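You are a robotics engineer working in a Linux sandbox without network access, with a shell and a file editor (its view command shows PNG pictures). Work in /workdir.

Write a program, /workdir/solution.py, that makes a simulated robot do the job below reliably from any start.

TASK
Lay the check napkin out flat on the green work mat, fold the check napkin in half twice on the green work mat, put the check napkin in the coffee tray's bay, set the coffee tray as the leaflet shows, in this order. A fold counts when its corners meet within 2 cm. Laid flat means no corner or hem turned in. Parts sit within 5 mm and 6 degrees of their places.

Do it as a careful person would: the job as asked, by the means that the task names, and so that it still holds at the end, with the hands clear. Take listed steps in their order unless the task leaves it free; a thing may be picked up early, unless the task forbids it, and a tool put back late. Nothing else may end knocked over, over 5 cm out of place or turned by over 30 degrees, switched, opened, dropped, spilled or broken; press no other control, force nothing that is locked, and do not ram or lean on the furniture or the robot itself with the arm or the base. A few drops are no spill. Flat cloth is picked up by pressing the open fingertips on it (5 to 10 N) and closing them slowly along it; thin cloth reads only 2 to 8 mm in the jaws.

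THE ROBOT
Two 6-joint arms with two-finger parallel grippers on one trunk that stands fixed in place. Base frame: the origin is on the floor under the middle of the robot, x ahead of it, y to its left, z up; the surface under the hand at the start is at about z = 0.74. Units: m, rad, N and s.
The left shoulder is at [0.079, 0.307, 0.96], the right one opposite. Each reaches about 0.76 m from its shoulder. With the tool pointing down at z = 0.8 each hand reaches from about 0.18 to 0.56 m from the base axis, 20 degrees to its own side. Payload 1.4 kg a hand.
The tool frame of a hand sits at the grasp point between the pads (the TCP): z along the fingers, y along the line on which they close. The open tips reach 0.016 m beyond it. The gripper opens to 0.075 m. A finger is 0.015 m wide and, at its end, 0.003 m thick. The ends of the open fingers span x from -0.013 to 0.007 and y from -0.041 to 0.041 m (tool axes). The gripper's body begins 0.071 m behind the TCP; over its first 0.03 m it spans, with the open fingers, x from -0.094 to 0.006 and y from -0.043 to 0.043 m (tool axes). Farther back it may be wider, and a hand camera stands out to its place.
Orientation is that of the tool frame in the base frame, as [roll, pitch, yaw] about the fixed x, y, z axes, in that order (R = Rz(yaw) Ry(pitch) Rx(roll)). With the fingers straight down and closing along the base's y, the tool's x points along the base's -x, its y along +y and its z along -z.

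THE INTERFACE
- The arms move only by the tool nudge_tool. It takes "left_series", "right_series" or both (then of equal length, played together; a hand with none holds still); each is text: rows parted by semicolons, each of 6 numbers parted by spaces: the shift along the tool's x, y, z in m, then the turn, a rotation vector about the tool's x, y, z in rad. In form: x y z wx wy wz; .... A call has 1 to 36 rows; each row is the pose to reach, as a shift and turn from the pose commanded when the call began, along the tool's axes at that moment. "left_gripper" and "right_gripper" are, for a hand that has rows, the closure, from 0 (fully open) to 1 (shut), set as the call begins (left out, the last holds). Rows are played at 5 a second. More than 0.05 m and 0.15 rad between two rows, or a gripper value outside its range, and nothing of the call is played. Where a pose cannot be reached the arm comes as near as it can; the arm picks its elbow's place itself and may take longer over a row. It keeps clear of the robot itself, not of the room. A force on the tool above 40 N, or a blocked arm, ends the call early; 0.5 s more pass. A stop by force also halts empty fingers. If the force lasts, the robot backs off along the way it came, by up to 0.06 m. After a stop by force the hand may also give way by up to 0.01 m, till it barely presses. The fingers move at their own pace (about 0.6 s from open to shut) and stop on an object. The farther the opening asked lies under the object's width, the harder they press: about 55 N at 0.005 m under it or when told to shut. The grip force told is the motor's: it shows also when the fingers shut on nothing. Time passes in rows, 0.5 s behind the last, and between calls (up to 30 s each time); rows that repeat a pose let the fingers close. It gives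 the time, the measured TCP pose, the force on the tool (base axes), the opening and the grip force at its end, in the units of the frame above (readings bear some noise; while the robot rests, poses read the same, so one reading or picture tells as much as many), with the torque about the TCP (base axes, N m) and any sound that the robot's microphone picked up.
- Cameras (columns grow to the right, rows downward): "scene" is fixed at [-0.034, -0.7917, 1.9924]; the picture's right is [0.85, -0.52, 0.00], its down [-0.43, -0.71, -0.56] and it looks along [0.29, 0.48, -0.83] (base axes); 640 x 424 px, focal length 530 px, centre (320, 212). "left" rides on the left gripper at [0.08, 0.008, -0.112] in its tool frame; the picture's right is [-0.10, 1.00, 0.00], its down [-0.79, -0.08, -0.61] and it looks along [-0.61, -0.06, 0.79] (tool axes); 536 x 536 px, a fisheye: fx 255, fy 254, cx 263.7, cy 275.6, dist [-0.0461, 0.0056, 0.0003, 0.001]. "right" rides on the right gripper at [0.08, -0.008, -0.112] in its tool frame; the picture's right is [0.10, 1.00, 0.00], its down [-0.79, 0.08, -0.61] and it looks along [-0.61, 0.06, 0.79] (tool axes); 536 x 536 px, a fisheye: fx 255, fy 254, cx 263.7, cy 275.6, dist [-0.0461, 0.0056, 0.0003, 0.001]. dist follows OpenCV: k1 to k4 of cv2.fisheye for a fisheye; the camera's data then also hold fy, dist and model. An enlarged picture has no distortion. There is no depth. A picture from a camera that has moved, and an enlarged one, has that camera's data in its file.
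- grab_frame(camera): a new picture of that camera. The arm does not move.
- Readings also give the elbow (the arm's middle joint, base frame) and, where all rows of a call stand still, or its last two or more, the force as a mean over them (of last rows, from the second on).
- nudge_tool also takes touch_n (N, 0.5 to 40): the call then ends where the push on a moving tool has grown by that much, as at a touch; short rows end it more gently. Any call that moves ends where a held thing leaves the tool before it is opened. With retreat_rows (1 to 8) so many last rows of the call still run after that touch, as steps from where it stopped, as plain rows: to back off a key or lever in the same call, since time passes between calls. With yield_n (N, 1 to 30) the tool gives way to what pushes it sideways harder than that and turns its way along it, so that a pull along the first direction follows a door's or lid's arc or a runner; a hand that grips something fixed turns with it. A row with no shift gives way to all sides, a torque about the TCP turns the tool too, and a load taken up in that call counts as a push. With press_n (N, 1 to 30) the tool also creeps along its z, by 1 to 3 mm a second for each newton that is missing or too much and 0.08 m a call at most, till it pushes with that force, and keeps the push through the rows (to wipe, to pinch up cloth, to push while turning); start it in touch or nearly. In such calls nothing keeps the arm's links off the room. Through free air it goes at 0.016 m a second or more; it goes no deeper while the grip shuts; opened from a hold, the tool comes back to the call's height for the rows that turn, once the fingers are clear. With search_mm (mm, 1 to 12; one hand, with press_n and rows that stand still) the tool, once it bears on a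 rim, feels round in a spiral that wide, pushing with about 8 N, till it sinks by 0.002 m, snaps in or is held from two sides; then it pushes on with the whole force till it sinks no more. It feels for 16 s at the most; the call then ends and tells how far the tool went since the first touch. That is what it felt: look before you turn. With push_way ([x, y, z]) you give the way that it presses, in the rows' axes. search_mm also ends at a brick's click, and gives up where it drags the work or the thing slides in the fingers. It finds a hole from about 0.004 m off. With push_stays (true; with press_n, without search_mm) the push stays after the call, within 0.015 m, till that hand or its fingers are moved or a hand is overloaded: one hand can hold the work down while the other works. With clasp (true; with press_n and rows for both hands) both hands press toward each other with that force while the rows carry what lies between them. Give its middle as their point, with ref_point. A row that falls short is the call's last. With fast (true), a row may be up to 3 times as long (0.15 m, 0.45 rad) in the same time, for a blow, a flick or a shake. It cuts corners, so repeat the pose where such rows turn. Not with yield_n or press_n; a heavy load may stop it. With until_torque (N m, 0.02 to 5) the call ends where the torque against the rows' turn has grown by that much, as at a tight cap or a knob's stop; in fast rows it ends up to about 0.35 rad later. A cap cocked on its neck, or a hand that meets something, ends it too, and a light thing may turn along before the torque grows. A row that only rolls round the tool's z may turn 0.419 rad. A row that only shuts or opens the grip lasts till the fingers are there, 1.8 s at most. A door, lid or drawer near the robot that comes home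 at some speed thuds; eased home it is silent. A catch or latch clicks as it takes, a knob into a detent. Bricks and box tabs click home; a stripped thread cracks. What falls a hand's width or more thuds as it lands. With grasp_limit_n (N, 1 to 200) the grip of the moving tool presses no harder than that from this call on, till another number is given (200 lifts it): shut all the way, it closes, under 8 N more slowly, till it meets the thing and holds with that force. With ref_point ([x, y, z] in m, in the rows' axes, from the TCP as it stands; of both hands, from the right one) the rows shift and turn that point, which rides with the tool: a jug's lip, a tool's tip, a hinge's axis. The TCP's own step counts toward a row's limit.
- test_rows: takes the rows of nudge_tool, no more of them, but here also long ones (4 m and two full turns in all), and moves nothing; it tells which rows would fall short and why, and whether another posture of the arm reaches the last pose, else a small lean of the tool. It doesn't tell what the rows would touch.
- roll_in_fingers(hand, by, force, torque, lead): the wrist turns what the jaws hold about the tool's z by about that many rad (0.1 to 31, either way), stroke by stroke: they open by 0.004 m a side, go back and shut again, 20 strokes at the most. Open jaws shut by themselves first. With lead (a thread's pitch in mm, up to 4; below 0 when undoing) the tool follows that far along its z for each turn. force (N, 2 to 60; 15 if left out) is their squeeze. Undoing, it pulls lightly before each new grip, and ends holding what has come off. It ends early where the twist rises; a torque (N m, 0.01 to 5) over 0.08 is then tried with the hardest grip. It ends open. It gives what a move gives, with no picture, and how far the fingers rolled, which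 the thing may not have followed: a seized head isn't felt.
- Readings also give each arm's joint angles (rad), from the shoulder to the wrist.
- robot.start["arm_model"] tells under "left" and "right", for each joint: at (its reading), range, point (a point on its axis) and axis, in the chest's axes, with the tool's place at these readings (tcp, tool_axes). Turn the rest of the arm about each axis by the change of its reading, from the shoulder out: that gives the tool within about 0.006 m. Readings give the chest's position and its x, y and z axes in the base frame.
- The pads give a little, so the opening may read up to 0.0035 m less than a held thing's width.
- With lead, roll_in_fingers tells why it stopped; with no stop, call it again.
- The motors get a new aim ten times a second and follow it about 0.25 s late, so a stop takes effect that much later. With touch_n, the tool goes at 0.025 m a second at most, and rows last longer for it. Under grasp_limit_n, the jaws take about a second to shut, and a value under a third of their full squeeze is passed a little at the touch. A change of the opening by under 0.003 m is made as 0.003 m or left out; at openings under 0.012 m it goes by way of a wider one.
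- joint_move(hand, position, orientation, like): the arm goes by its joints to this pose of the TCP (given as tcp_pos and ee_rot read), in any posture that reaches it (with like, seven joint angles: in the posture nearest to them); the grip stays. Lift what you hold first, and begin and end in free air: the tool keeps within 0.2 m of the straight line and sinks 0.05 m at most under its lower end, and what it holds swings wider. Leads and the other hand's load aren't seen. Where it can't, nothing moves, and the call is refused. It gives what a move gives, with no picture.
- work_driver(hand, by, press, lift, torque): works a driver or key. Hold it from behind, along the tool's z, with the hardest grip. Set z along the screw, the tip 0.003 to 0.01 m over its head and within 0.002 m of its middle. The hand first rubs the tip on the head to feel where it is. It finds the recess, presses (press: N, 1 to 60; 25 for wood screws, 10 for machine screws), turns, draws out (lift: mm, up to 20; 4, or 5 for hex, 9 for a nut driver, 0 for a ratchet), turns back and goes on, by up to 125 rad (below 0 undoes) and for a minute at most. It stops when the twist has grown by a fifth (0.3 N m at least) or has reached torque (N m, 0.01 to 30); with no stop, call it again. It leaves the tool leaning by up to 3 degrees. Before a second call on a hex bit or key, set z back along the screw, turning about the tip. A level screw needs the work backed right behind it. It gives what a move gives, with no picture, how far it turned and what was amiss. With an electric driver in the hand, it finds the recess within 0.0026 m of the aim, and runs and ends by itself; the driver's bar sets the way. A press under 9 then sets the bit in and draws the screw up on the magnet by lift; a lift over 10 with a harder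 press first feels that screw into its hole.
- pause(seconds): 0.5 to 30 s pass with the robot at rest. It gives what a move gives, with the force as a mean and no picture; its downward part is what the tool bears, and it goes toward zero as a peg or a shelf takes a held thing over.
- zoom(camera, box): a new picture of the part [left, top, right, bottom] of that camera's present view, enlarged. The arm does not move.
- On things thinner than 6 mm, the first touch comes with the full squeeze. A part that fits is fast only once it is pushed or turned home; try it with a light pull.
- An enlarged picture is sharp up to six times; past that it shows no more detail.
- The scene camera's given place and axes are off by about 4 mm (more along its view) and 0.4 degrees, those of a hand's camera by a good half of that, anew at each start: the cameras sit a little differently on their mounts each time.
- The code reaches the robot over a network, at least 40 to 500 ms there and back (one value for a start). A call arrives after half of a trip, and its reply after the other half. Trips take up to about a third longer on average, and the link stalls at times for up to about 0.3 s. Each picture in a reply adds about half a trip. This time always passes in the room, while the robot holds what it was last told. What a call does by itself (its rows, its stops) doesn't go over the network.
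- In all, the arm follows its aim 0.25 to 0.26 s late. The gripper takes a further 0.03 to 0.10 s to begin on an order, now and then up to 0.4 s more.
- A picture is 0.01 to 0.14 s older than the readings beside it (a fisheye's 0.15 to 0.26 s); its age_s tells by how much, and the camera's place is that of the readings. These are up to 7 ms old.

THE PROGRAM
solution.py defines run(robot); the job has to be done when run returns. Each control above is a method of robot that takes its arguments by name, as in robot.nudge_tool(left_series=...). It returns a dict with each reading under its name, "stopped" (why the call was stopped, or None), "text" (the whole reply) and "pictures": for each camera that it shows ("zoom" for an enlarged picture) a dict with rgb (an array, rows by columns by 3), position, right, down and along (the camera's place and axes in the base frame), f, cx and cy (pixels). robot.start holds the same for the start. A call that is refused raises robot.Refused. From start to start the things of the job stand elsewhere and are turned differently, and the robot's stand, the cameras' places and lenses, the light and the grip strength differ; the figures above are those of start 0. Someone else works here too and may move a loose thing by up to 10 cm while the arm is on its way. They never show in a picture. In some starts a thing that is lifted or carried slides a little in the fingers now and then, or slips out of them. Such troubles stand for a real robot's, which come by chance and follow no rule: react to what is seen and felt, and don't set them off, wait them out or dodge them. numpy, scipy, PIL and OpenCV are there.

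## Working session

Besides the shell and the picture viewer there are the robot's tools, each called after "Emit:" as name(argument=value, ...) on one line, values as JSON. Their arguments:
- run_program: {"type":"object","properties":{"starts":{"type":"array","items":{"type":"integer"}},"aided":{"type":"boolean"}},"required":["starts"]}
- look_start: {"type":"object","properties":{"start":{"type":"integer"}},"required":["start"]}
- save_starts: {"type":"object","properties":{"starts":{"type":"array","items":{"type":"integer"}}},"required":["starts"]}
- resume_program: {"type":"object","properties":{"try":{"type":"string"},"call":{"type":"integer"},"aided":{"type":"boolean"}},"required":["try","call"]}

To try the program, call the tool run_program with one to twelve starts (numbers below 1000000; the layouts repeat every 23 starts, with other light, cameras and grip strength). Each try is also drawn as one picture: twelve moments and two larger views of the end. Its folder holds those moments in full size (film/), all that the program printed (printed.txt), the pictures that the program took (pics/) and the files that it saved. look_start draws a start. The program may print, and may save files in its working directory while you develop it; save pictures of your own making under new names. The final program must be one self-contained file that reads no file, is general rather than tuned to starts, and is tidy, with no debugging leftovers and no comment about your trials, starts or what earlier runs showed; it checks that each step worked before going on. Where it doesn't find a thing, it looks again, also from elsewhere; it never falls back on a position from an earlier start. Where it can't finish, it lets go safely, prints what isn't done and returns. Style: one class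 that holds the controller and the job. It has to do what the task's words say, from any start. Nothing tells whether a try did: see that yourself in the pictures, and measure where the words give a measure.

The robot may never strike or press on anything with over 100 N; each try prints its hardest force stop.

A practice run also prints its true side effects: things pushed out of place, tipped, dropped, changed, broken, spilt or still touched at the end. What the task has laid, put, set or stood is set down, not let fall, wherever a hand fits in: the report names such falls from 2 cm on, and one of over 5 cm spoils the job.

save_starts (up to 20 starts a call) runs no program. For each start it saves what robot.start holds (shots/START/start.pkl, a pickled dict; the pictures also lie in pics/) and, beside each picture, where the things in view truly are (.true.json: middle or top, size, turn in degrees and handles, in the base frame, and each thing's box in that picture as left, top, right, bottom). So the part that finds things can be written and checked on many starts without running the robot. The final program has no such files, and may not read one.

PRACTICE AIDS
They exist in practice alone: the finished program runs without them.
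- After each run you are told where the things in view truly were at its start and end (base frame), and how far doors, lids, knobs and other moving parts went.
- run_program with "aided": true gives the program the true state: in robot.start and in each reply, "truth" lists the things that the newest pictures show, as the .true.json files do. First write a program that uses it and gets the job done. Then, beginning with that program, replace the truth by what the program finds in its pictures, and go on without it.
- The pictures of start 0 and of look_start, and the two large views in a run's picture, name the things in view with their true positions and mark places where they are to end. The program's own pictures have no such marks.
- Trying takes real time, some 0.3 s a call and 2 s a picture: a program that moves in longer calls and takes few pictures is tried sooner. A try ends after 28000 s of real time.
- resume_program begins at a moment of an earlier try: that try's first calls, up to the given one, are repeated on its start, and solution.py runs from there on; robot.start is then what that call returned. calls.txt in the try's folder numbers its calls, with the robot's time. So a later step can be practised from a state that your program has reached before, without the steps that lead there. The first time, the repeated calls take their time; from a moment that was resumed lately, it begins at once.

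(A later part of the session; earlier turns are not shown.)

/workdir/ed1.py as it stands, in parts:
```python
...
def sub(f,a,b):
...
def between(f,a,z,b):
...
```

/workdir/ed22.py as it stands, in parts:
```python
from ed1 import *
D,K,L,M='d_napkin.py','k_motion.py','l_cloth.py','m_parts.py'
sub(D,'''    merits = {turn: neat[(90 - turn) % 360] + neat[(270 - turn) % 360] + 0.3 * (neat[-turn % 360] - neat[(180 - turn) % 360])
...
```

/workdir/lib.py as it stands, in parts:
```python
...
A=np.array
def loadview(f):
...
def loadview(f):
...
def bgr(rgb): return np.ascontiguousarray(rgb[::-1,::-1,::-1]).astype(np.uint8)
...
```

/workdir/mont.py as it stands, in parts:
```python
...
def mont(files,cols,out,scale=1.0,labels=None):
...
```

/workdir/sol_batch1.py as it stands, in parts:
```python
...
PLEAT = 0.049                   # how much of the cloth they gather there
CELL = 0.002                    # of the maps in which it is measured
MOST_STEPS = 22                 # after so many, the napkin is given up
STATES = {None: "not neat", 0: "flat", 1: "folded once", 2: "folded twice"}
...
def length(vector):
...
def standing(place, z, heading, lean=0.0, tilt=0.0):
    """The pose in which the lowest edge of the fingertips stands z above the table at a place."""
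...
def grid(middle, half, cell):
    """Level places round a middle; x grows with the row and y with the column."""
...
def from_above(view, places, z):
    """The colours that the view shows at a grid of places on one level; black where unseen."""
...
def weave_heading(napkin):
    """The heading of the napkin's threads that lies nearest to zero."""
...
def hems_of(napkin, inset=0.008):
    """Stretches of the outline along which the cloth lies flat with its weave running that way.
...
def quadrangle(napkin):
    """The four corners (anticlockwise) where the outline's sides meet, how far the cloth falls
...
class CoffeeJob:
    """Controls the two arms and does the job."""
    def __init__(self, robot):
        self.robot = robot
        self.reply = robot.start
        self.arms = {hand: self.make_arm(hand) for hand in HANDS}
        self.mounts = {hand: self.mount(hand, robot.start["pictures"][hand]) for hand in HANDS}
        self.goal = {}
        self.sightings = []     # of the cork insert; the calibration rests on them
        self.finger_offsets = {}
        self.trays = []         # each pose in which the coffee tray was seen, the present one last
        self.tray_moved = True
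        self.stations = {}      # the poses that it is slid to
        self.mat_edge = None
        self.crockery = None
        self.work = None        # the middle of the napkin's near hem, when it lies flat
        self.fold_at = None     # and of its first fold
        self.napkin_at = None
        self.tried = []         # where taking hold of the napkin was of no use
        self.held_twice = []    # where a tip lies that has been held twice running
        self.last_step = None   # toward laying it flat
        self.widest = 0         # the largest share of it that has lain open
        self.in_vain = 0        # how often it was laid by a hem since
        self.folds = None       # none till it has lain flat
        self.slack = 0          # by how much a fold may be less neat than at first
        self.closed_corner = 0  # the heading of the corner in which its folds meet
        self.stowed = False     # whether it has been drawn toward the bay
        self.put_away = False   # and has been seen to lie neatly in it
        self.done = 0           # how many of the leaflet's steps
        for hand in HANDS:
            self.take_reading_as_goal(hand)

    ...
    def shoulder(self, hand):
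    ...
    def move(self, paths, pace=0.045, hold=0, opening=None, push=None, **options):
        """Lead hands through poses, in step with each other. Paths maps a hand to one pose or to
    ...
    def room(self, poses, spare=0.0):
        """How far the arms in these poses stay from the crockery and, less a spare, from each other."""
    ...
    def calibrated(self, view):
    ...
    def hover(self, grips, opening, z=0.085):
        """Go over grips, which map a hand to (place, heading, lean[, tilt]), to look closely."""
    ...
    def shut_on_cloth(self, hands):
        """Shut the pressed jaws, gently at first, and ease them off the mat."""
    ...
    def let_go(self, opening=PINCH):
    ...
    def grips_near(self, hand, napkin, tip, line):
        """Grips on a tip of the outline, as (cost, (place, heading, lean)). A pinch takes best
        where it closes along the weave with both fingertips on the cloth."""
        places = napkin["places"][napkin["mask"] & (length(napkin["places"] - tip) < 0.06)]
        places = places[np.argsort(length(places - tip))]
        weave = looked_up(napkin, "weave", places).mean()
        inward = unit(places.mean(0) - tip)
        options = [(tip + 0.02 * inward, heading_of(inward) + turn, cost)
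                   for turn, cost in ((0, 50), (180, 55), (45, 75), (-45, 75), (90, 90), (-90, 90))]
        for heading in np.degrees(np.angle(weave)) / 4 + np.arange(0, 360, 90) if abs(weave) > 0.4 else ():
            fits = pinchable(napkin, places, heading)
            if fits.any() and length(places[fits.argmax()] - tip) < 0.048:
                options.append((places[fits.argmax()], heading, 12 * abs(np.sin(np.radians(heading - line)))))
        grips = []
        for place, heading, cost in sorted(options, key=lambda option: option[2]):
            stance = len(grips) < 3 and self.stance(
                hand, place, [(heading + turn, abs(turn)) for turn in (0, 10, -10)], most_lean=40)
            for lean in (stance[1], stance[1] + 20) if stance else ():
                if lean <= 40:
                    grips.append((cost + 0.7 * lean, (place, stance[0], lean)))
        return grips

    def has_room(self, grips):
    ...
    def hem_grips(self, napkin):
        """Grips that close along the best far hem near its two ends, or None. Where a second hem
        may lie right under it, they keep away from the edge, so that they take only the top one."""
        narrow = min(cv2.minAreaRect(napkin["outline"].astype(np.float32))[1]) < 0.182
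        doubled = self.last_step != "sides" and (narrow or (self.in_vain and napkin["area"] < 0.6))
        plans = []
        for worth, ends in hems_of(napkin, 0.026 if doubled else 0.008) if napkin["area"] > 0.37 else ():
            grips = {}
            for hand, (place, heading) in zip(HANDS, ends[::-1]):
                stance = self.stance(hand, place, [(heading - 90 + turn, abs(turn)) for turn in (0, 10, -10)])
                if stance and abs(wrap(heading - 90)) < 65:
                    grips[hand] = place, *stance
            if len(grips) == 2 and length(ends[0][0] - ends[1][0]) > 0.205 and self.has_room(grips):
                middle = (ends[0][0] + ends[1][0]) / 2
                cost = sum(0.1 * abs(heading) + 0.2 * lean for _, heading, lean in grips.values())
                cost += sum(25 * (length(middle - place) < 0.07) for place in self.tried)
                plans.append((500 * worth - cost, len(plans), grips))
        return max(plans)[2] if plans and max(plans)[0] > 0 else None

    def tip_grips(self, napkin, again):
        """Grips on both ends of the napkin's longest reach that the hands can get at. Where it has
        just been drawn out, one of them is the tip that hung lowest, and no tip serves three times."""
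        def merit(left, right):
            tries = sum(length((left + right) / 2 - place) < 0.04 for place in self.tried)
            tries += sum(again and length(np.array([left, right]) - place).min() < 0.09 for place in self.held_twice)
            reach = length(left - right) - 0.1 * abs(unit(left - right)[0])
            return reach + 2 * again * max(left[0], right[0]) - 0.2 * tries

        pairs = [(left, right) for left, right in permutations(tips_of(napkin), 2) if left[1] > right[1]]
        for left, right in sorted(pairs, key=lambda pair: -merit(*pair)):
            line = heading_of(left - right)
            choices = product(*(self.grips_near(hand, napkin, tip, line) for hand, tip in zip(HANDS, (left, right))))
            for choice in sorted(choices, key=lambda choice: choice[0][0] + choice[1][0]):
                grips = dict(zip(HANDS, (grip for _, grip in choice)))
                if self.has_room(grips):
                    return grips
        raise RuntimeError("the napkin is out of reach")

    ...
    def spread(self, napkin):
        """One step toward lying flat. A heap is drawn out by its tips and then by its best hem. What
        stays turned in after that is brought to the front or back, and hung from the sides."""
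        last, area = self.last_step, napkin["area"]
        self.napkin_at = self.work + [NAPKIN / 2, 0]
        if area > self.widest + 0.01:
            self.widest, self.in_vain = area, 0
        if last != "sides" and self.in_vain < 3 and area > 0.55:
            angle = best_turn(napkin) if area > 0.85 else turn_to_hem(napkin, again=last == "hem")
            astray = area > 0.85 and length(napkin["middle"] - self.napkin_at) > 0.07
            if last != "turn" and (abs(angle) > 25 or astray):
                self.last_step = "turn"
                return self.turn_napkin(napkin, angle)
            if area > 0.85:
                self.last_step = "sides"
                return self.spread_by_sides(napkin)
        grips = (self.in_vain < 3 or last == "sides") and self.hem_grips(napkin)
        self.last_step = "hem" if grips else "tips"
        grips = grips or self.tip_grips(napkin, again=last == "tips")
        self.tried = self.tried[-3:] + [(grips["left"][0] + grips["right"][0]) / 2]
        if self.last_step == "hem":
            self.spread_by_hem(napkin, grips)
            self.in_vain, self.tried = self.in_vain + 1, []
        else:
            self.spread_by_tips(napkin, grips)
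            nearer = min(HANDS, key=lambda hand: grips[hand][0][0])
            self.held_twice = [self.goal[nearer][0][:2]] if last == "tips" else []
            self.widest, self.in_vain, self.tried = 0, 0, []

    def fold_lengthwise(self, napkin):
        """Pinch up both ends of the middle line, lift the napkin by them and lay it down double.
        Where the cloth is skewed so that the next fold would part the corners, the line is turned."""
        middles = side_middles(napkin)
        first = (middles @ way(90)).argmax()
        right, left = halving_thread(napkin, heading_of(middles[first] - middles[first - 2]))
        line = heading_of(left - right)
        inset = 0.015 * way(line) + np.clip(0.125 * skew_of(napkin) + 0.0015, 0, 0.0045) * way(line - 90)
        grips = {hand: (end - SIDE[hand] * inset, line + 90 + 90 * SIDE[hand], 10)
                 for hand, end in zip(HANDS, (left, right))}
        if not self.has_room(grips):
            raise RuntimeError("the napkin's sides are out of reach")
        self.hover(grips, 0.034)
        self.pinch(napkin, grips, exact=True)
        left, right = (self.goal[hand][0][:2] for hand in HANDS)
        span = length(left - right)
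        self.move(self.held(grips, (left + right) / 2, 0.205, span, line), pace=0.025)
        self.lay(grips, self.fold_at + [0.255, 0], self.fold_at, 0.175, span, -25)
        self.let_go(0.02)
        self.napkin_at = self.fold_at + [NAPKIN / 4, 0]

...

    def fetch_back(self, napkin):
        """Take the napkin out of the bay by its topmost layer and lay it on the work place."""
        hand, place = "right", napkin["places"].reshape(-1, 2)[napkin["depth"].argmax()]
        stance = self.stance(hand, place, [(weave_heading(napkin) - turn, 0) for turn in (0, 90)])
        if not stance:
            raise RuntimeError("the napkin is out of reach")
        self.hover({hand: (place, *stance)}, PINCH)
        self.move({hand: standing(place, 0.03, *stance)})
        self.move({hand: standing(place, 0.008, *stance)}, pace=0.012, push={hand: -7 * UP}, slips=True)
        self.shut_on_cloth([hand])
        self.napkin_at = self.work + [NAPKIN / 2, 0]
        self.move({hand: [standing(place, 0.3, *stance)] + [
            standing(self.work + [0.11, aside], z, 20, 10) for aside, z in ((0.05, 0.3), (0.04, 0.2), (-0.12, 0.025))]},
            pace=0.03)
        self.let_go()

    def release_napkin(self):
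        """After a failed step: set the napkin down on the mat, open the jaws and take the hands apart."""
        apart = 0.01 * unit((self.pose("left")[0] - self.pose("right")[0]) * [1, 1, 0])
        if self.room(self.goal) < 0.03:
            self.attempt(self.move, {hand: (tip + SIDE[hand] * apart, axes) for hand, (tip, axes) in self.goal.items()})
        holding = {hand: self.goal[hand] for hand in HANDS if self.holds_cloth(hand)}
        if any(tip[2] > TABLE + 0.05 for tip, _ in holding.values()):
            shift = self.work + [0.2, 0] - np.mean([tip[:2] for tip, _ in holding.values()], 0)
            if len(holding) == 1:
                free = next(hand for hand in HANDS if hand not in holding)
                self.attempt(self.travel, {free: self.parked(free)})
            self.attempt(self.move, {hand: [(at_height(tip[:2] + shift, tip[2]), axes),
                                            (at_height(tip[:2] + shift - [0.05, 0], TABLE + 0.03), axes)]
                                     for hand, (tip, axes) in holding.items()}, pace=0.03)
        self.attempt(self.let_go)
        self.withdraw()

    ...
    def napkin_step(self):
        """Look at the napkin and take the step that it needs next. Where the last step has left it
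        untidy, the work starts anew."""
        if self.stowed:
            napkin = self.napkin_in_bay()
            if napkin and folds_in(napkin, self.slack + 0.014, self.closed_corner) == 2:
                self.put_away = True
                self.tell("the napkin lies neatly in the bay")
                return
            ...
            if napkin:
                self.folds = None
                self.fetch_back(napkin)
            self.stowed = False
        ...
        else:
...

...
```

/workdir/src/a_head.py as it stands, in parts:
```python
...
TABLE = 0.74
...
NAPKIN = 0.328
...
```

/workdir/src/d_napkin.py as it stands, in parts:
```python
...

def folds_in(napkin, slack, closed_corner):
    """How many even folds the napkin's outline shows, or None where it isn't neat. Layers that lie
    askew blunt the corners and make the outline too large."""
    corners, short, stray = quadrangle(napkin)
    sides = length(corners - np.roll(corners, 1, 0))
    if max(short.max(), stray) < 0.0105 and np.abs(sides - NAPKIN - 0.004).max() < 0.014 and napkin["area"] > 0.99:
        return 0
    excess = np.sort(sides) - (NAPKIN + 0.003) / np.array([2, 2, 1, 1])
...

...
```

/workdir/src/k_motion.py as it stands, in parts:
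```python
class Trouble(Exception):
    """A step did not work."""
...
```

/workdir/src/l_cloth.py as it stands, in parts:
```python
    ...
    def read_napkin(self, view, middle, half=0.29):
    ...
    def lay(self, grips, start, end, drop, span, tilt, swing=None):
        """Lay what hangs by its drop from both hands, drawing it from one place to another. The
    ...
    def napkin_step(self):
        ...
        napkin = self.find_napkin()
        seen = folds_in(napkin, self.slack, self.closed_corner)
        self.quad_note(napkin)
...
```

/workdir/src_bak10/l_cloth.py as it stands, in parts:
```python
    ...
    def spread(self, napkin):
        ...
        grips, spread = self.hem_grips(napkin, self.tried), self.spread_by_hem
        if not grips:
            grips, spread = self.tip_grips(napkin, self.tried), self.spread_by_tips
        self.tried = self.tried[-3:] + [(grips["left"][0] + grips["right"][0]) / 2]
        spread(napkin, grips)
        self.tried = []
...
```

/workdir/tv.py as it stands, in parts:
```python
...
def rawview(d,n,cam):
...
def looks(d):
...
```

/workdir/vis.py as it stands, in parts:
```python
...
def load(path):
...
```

```bash
cd /workdir; cp -r src src_bak17; cat > ed200.py <<'EOF'
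from ed1 import *
sub('l_cloth','''        plans = []
        for worth, ends in hems_of(napkin, 0.026 if doubled else 0.008) if napkin["area"] > 0.37 else ():''',
'''        inset = 0.008 if not doubled else 0.026 if self.last_step else 0.037
        plans = []
        for worth, ends in hems_of(napkin, inset) if napkin["area"] > 0.37 else ():''')
sub('l_cloth','''        """Grips on both ends of the napkin's longest reach that the hands can get at. Where it has
        just been drawn out, one of them is the tip that hung lowest, and no tip serves three times."""''',
'''        """Grips on both ends of the napkin's longest reach that the hands can get at, or None. Where it
        has just been drawn out, one of them is the tip that hung lowest, and no tip serves three times."""''')
sub('l_cloth','''                    return grips
        raise Trouble("the napkin is out of reach")''','''                    return grips
        return None''')
sub('l_cloth','''        self.tried = self.tried[-3:] + [(grips["left"][0] + grips["right"][0]) / 2]''',
'''        if not grips:
            self.last_step = "fetch"
            return self.fetch(napkin, 0.002)
        self.tried = self.tried[-3:] + [(grips["left"][0] + grips["right"][0]) / 2]''')
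between('l_cloth','    def fetch_back(self, napkin):','    def release_napkin(self):','''    def fetch(self, napkin, floor):
        """Take the napkin with one hand, by the topmost layer of its middle, and lay it on the work place."""
        depth = napkin["depth"] * (napkin["places"][..., 0] > self.mat_edge + 0.02)
        place = napkin["places"].reshape(-1, 2)[depth.argmax()]
        for hand in sorted(HANDS, key=lambda hand: length(place - self.shoulder(hand))):
            stance = self.stance(hand, place, [(weave_heading(napkin) + turn, 0) for turn in (0, -90, 90)])
            if stance and self.room({hand: standing(place, floor, *stance)}) > 0:
                break
        else:
            raise Trouble("the napkin is out of reach")
        self.hover({hand: (place, *stance)}, PINCH)
        self.move({hand: standing(place, 0.03, *stance)})
        self.move({hand: standing(place, floor, *stance)}, pace=0.012, push={hand: -7 * UP}, slips=True)
        self.shut_on_cloth([hand])
        self.napkin_at = self.work + [NAPKIN / 2, 0]
        self.move({hand: [standing(place, 0.3, *stance)] + [
            standing(self.work + [0.11, SIDE[hand] * aside], z, -20 * SIDE[hand], 10)
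            for aside, z in ((-0.05, 0.3), (-0.04, 0.2), (0.12, 0.025))]}, pace=0.03)
        self.let_go()
        self.widest, self.in_vain, self.tried = 0, 0, []

''')
sub('l_cloth','self.fetch_back(napkin)','self.fetch(napkin, BAY_FLOOR + 0.002 - TABLE)')
sub('l_cloth','''        Where the cloth is skewed so that the next fold would part the corners, the line is turned."""
''','''        Where the cloth is skewed so that the next fold would part the corners, the line is turned.
        A fold that has to be made again is gripped and drawn a little differently."""
        depth, run = FIRST_FOLDS[self.first_folds % len(FIRST_FOLDS)]
''')
sub('l_cloth','inset = 0.015 * way(line) +','inset = depth * way(line) +')
sub('l_cloth','''        self.lay(grips, self.fold_at + [0.255, 0], self.fold_at, 0.175, span, -25)''',
'''        self.first_folds += 1
        self.lay(grips, self.fold_at + [run, 0], self.fold_at, 0.175, span, -25)''')
sub('k_motion','''        self.slack = 0  ''','''        self.first_folds = 0    # how often the first fold was made
        self.slack = 0  ''')
sub('a_head','''CELL = 0.002 ''','''# Ways to make the first fold: how far from the sides it is pinched, and over what length it is laid.
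FIRST_FOLDS = [(0.015, 0.255), (0.019, 0.285), (0.015, 0.255), (0.012, 0.285)]
CELL = 0.002 ''')
sub('a_head','MOST_STEPS = 22 ','MOST_STEPS = 30 ')
EOF
cat ed1.py | head -20; python3 ed200.py && python3 clean.py; grep -n "def fetch" -B2 -A3 solution.py; grep -n "def release_napkin" -B3 -A2 solution.py; cat tv.py | head -40; cat t97.py | head -50
```

```text
import re
def sub(f,a,b):
    s=open('src/'+f).read(); assert s.count(a)==1,(f,a,s.count(a)); open('src/'+f,'w').write(s.replace(a,b))
def between(f,a,z,b):
    s=open('src/'+f).read(); i=s.index(a); k=s.index(z,i+1); open('src/'+f,'w').write(s[:i]+b+s[k:])
# top views of a clean run at each napkin look: python3 tv.py 117_start102[:from-to] ...
import sys,re,os
from lib import *
def rawview(d,n,cam):
    J=json.load(open(f'{d}/pics/{n:03d}_{cam}.json')); v={k:(A(x) if isinstance(x,list) else x) for k,x in J.items()}
    v['rgb']=cv2.imread(f'{d}/pics/{n:03d}_{cam}.png')[...,::-1].copy(); v['axes']=A([J[a] for a in('right','down','along')]); v['camera']=cam; return v
def pics(d):
    T=[float(l.split()[1]) for l in open(d+'/calls.txt') if 'grab_frame' in l]
    F=[os.path.basename(f) for f in sorted(glob.glob(d+'/pics/*.png'))][3:]
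    return [(t,int(f[:3]),f[4:-4]) for t,f in zip(T,F)]
def looks(d):
    P=pics(d); L=open(d+'/printed.txt').read().split('\n'); out=[]
    for i,l in enumerate(L):
        m=re.match(r'(\d+) s: the napkin lies (\d+)% open, (.*)',l)
        if m:
            t,n,c=min(P,key=lambda p:abs(p[0]-float(m[1])-.3)); nxt=L[i+1].split(': ')[-1][:14] if 'lies' not in L[i+1] else m[3]
            out.append((t,n,c,m[2],nxt))
    return out
if __name__=='__main__':
    ims=[];names=[]
    for a in sys.argv[1:]:
        a,_,r=a.partition(':'); lo,hi=map(float,(r or '0-9999').split('-')); d='runs/'+a
        for t,n,c,area,nxt in looks(d):
            if lo<=t<=hi:
                ims.append(bgr(from_above(rawview(d,n,c),grid((.44,-.02),.26,.0017),TABLE))); names.append('%s %d %s%% %s'%(a[-3:],t,area,nxt))
    mont(ims,5 if len(ims)<21 else 6,'v/a.png',1 if len(ims)<21 else .85,names)
import glob,pickle,sys,traceback
from lib import loadview,mont,draw,A
exec(open('solution.py').read())
ims=[];names=[]
for d in ('runs/113_start72','runs/113_start76','runs/113_start70'):
  for f in sorted(glob.glob(d+'/state_v*.pkl'),key=lambda f:int(f.split('_v')[-1][:-4])):
    n=int(f.split('_v')[-1][:-4]); S=pickle.load(open(f,'rb')); v=loadview(d+'/view%03d.pkl'%n)
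    j=CoffeeJob.__new__(CoffeeJob); j.held_twice=[]; j.__dict__.update(S); j.tried=[]; j.reply={'clock':0}; v=j.calibrated(v)
    nap=j.read_napkin(v,j.napkin_at)
    if not nap: continue
    j.play=lambda *a,**k:0; j.look=lambda h:v; j.pose=lambda h:j.goal[h]; j.width=lambda h:.002; j.settle=lambda *a,**k:0; j.find_napkin=lambda:nap; j.refined=lambda h,n,p,a=None:p
    G={}; pinch=j.pinch
    def p2(n,g,*a,**k): G.update(g); pinch(n,g,*a,**k)
    j.pinch=p2; j.span=lambda:min(.3,length(j.goal['left'][0]-j.goal['right'][0])); j.overhang=lambda *a:0
    last=j.last_step
    try: j.napkin_step(); shift_between(nap,nap,nap['middle'],np.zeros(2),.04)
    except Exception: print(f,traceback.format_exc()[-400:])
    im,px=draw(nap,1.1)
    for p,*_ in G.values(): cv2.circle(im,px(p),6,(255,0,0),2)
    ims.append(im); names.append('%s %s>%s %s'%(d[-2:],last,j.last_step,len(j.held_twice)))
mont(ims,6,'v/a.png',.8,names)
Traceback (most recent call last):
  File "/workdir/ed200.py", line 2, in <module>
    sub('l_cloth','''        plans = []
    ~~~^^^^^^^^^^^^^^^^^^^^^^^^^^^^^^^^
            for worth, ends in hems_of(napkin, 0.026 if doubled else 0.008) if napkin["area"] > 0.37 else ():''',
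            ^^^^^^^^^^^^^^^^^^^^^^^^^^^^^^^^^^^^^^^^^^^^^^^^^^^^^^^^^^^^^^^^^^^^^^^^^^^^^^^^^^^^^^^^^^^^^^^^^^^^^
    '''        inset = 0.008 if not doubled else 0.026 if self.last_step else 0.037
    ^^^^^^^^^^^^^^^^^^^^^^^^^^^^^^^^^^^^^^^^^^^^^^^^^^^^^^^^^^^^^^^^^^^^^^^^^^^^^^^
            plans = []
            ^^^^^^^^^^
            for worth, ends in hems_of(napkin, inset) if napkin["area"] > 0.37 else ():''')
            ^^^^^^^^^^^^^^^^^^^^^^^^^^^^^^^^^^^^^^^^^^^^^^^^^^^^^^^^^^^^^^^^^^^^^^^^^^^^^^^
  File "/workdir/ed1.py", line 3, in sub
    s=open('src/'+f).read(); assert s.count(a)==1,(f,a,s.count(a)); open('src/'+f,'w').write(s.replace(a,b))
      ~~~~^^^^^^^^^^
FileNotFoundError: [Errno 2] No such file or directory: 'src/l_cloth'
```

```bash
cd /workdir; sed -i "s/'l_cloth'/'l_cloth.py'/; s/'k_motion'/'k_motion.py'/; s/'a_head'/'a_head.py'/" ed200.py; python3 ed200.py && python3 clean.py; cat > t200.py <<'EOF'
from tv import *
exec(open('solution.py').read())
ims=[];names=[]
for a in ('102','107','110','111'):
    d='runs/117_start'+a
    for t,n,c,area,nxt in looks(d):
        if int(area)>=97:
            v=rawview(d,n,c); nap=read_napkin(v,A([.46,-.02]),[],0.29)
            corners,short,stray=quadrangle(nap); sides=length(corners-np.roll(corners,1,0))
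            print(a,t,area,nxt,(short*1000).round(),round(stray*1000),((sides-NAPKIN-.004)*1000).round(),round(nap['area'],3))
            ims.append(bgr(from_above(v,grid(nap['middle'],.2,.0013),TABLE))); names.append('%s %d %s%% %s'%(a,t,area,nxt))
mont(ims,5,'v/a.png',1,names)
EOF
python3 t200.py
```

```text
unused top []
unused members ['__init__']
unknown members set()
2156 lines
102 301.5 103 turn [20.  3.  3. 12.] 16 [-6. 11.  9.  0.] 1.047
102 324.6 98 sides [ 2.  2.  7. 12.] 9 [-15.  10. -18.   6.] 1.005
102 428.4 106 flat [2. 3. 6. 6.] 5 [-4. 13.  9.  9.] 1.077
102 530.1 103 turn [ 4.  2.  6. 10.] 8 [-3.  9.  8.  1.] 1.055
102 554.2 101 flat [8. 7. 1. 4.] 7 [-13.  12.   5.  -0.] 1.033
107 466.1 101 flat [2. 4. 3. 6.] 4 [12.  2. 19. 16.] 1.11
107 610.9 100 turn [4. 4. 3. 2.] 6 [ 6. -7. 23. 17.] 1.094
107 717.0 100 sides [19.  7.  6.  9.] 23 [  3. -13.  25.  32.] 1.093
110 150.5 101 turn [ 5.  5.  0. 12.] 7 [ 4. -5. 13.  9.] 1.068
110 170.7 98 sides [12.  4.  4.  2.] 14 [ 10.   3. -24.  11.] 1.029
110 255.8 103 flat [5. 5. 3. 3.] 6 [ 12. -10.  14.  14.] 1.081
111 183.0 102 flat [4. 2. 4. 5.] 5 [ -0. -18. -13. -17.] 0.96
111 293.7 102 flat [5. 1. 4. 4.] 5 [  1. -23. -12. -16.] 0.957
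111 951.2 98 turn [11.  7.  4.  6.] 12 [ -7. -27. -16. -13.] 0.928
111 1079.4 101 sides [5. 2. 4. 8.] 13 [  3. -19. -17. -19.] 0.956
```

View /workdir/v/a.png

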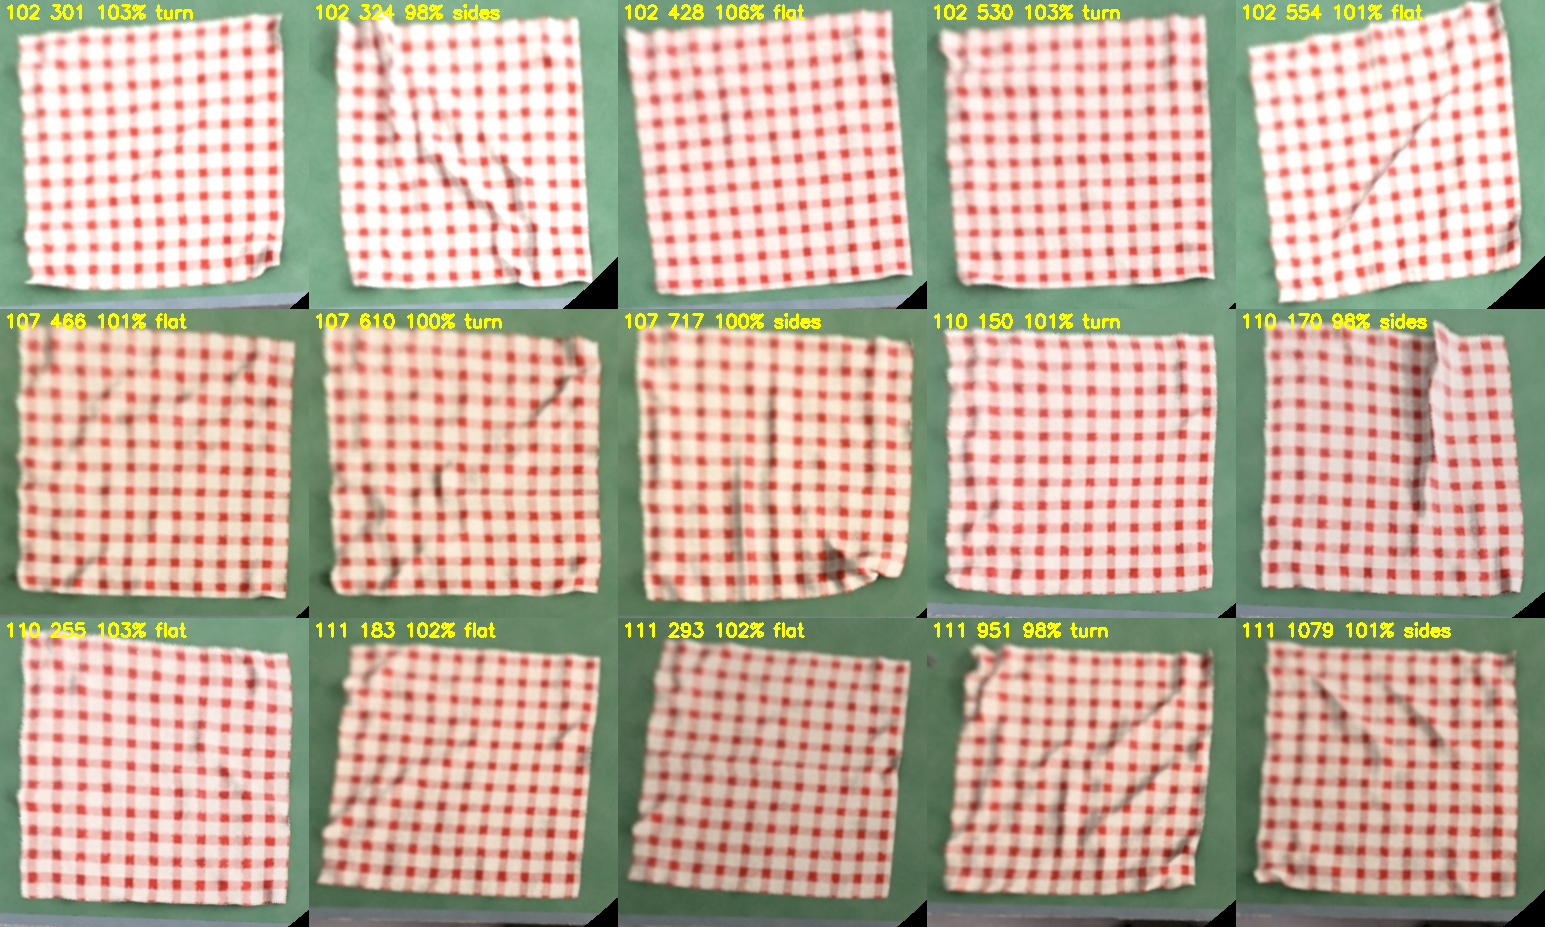

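```bash
cd /workdir; cat > ed201.py <<'EOF'
from ed1 import *
sub('d_napkin.py','''def folds_in(napkin, slack, closed_corner):
    """How many even folds the napkin's outline shows, or None where it isn't neat. Layers that lie
    askew blunt the corners and make the outline too large."""''','''def folds_in(napkin, slack, closed_corner, was_flat=False):
    """How many even folds the napkin's outline shows, or None where it isn't neat. Layers that lie
    askew blunt the corners and make the outline too large. Once it has lain flat, a wrinkle may stay."""''')
sub('d_napkin.py','''    if max(short.max(), stray) < 0.0105 and np.abs(sides - NAPKIN - 0.004).max() < 0.014 and napkin["area"] > 0.99:
''','''    flaws = max(short.max() - 0.0105, stray - 0.0105, np.abs(sides - NAPKIN - 0.004).max() - 0.014)
    if flaws < 0.004 * was_flat and napkin["area"] > 0.99:
''')
sub('l_cloth.py','seen = folds_in(napkin, self.slack, self.closed_corner)','seen = folds_in(napkin, self.slack, self.closed_corner, self.first_folds > 0)')
EOF
python3 ed201.py && python3 clean.py; sed -i 's/j.held_twice=\[\];/j.held_twice=[]; j.first_folds=1;/' t97.py
cat > t201.py <<'EOF'
import glob,pickle,sys,traceback
from lib import loadview,mont,draw,A
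exec(open('solution.py').read())
ok=0
for d in ('runs/113_start72','runs/113_start76','runs/113_start70'):
  fs=sorted(glob.glob(d+'/state_v*.pkl'),key=lambda f:int(f.split('_v')[-1][:-4]))
  for f in fs[:1]+fs[-2:]:
    n=int(f.split('_v')[-1][:-4]); S=pickle.load(open(f,'rb')); v=loadview(d+'/view%03d.pkl'%n)
    for dy in (0,-.2,.15):
        j=CoffeeJob.__new__(CoffeeJob); j.held_twice=[]; j.first_folds=1; j.__dict__.update(pickle.load(open(f,'rb'))); j.tried=[]; j.reply={'clock':0}; v=j.calibrated(v)
        nap=j.read_napkin(v,j.napkin_at)
        if not nap: continue
        nap={**nap,'places':nap['places']+[0,dy]}
        j.play=lambda *a,**k:0; j.pose=lambda h:j.goal[h]; j.width=lambda h:.002
        try: j.fetch(nap,.002); ok+=1
        except Exception: print(f,dy,traceback.format_exc()[-300:])
    for k in range(4):
        j=CoffeeJob.__new__(CoffeeJob); j.__dict__.update(pickle.load(open(f,'rb'))); j.first_folds=k; j.reply={'clock':0}
        j.play=lambda *a,**k:0; j.pose=lambda h:j.goal[h]; j.width=lambda h:.002
        g={h:(j.work+[.164,SIDE[h]*.15],180+90*SIDE[h],10) for h in HANDS}
        for edge,fa in ((0,j.fold_at),(1,A([.352,np.sqrt(.497**2-.418**2)-.415]))):
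            try: j.hover(g,.03); j.lay(g,fa+[FIRST_FOLDS[k][1],0],fa,.175,.3,-25)
            except Exception as e: print('lay',k,fa,e)
print(ok)
EOF
(python3 t97.py 2>&1 | tail -20) & python3 t201.py 2>&1 | tail -30; wait
```

```text
unused top []
unused members ['__init__']
unknown members set()
2157 lines
0 s: spreading step done: hem
0 s: the napkin lies 38% open, not neat
0 s: spreading step done: hem
0 s: the napkin lies 34% open, not neat
0 s: spreading step done: tips
0 s: the napkin lies 33% open, not neat
0 s: spreading step done: tips
0 s: the napkin lies 51% open, not neat
0 s: spreading step done: tips
0 s: the napkin lies 57% open, not neat
0 s: spreading step done: hem
0 s: the napkin lies 93% open, not neat
0 s: spreading step done: turn
0 s: the napkin lies 21% open, not neat
0 s: spreading step done: tips
0 s: the napkin lies 59% open, not neat
0 s: spreading step done: hem
0 s: the napkin lies 102% open, flat
0 s: the napkin lies 52% open, folded once
0 s: the napkin lies 26% open, folded twice
runs/113_start76/state_v12.pkl 0.15 Traceback (most recent call last):
  File "/workdir/t201.py", line 15, in <module>
    try: j.fetch(nap,.002); ok+=1
         ~~~~~~~^^^^^^^^^^
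  File "<string>", line 1823, in fetch
RuntimeError: the napkin is out of reach

26
```

```bash
cd /workdir; cp solution.py sol_batch2.py; cp -r src src_bak18; tail -5 solution.py
```

```text
        print("Not done: " + "; ".join(undone) if undone else "The job is done.")


def run(robot):
    CoffeeJob(robot).do_job()
```

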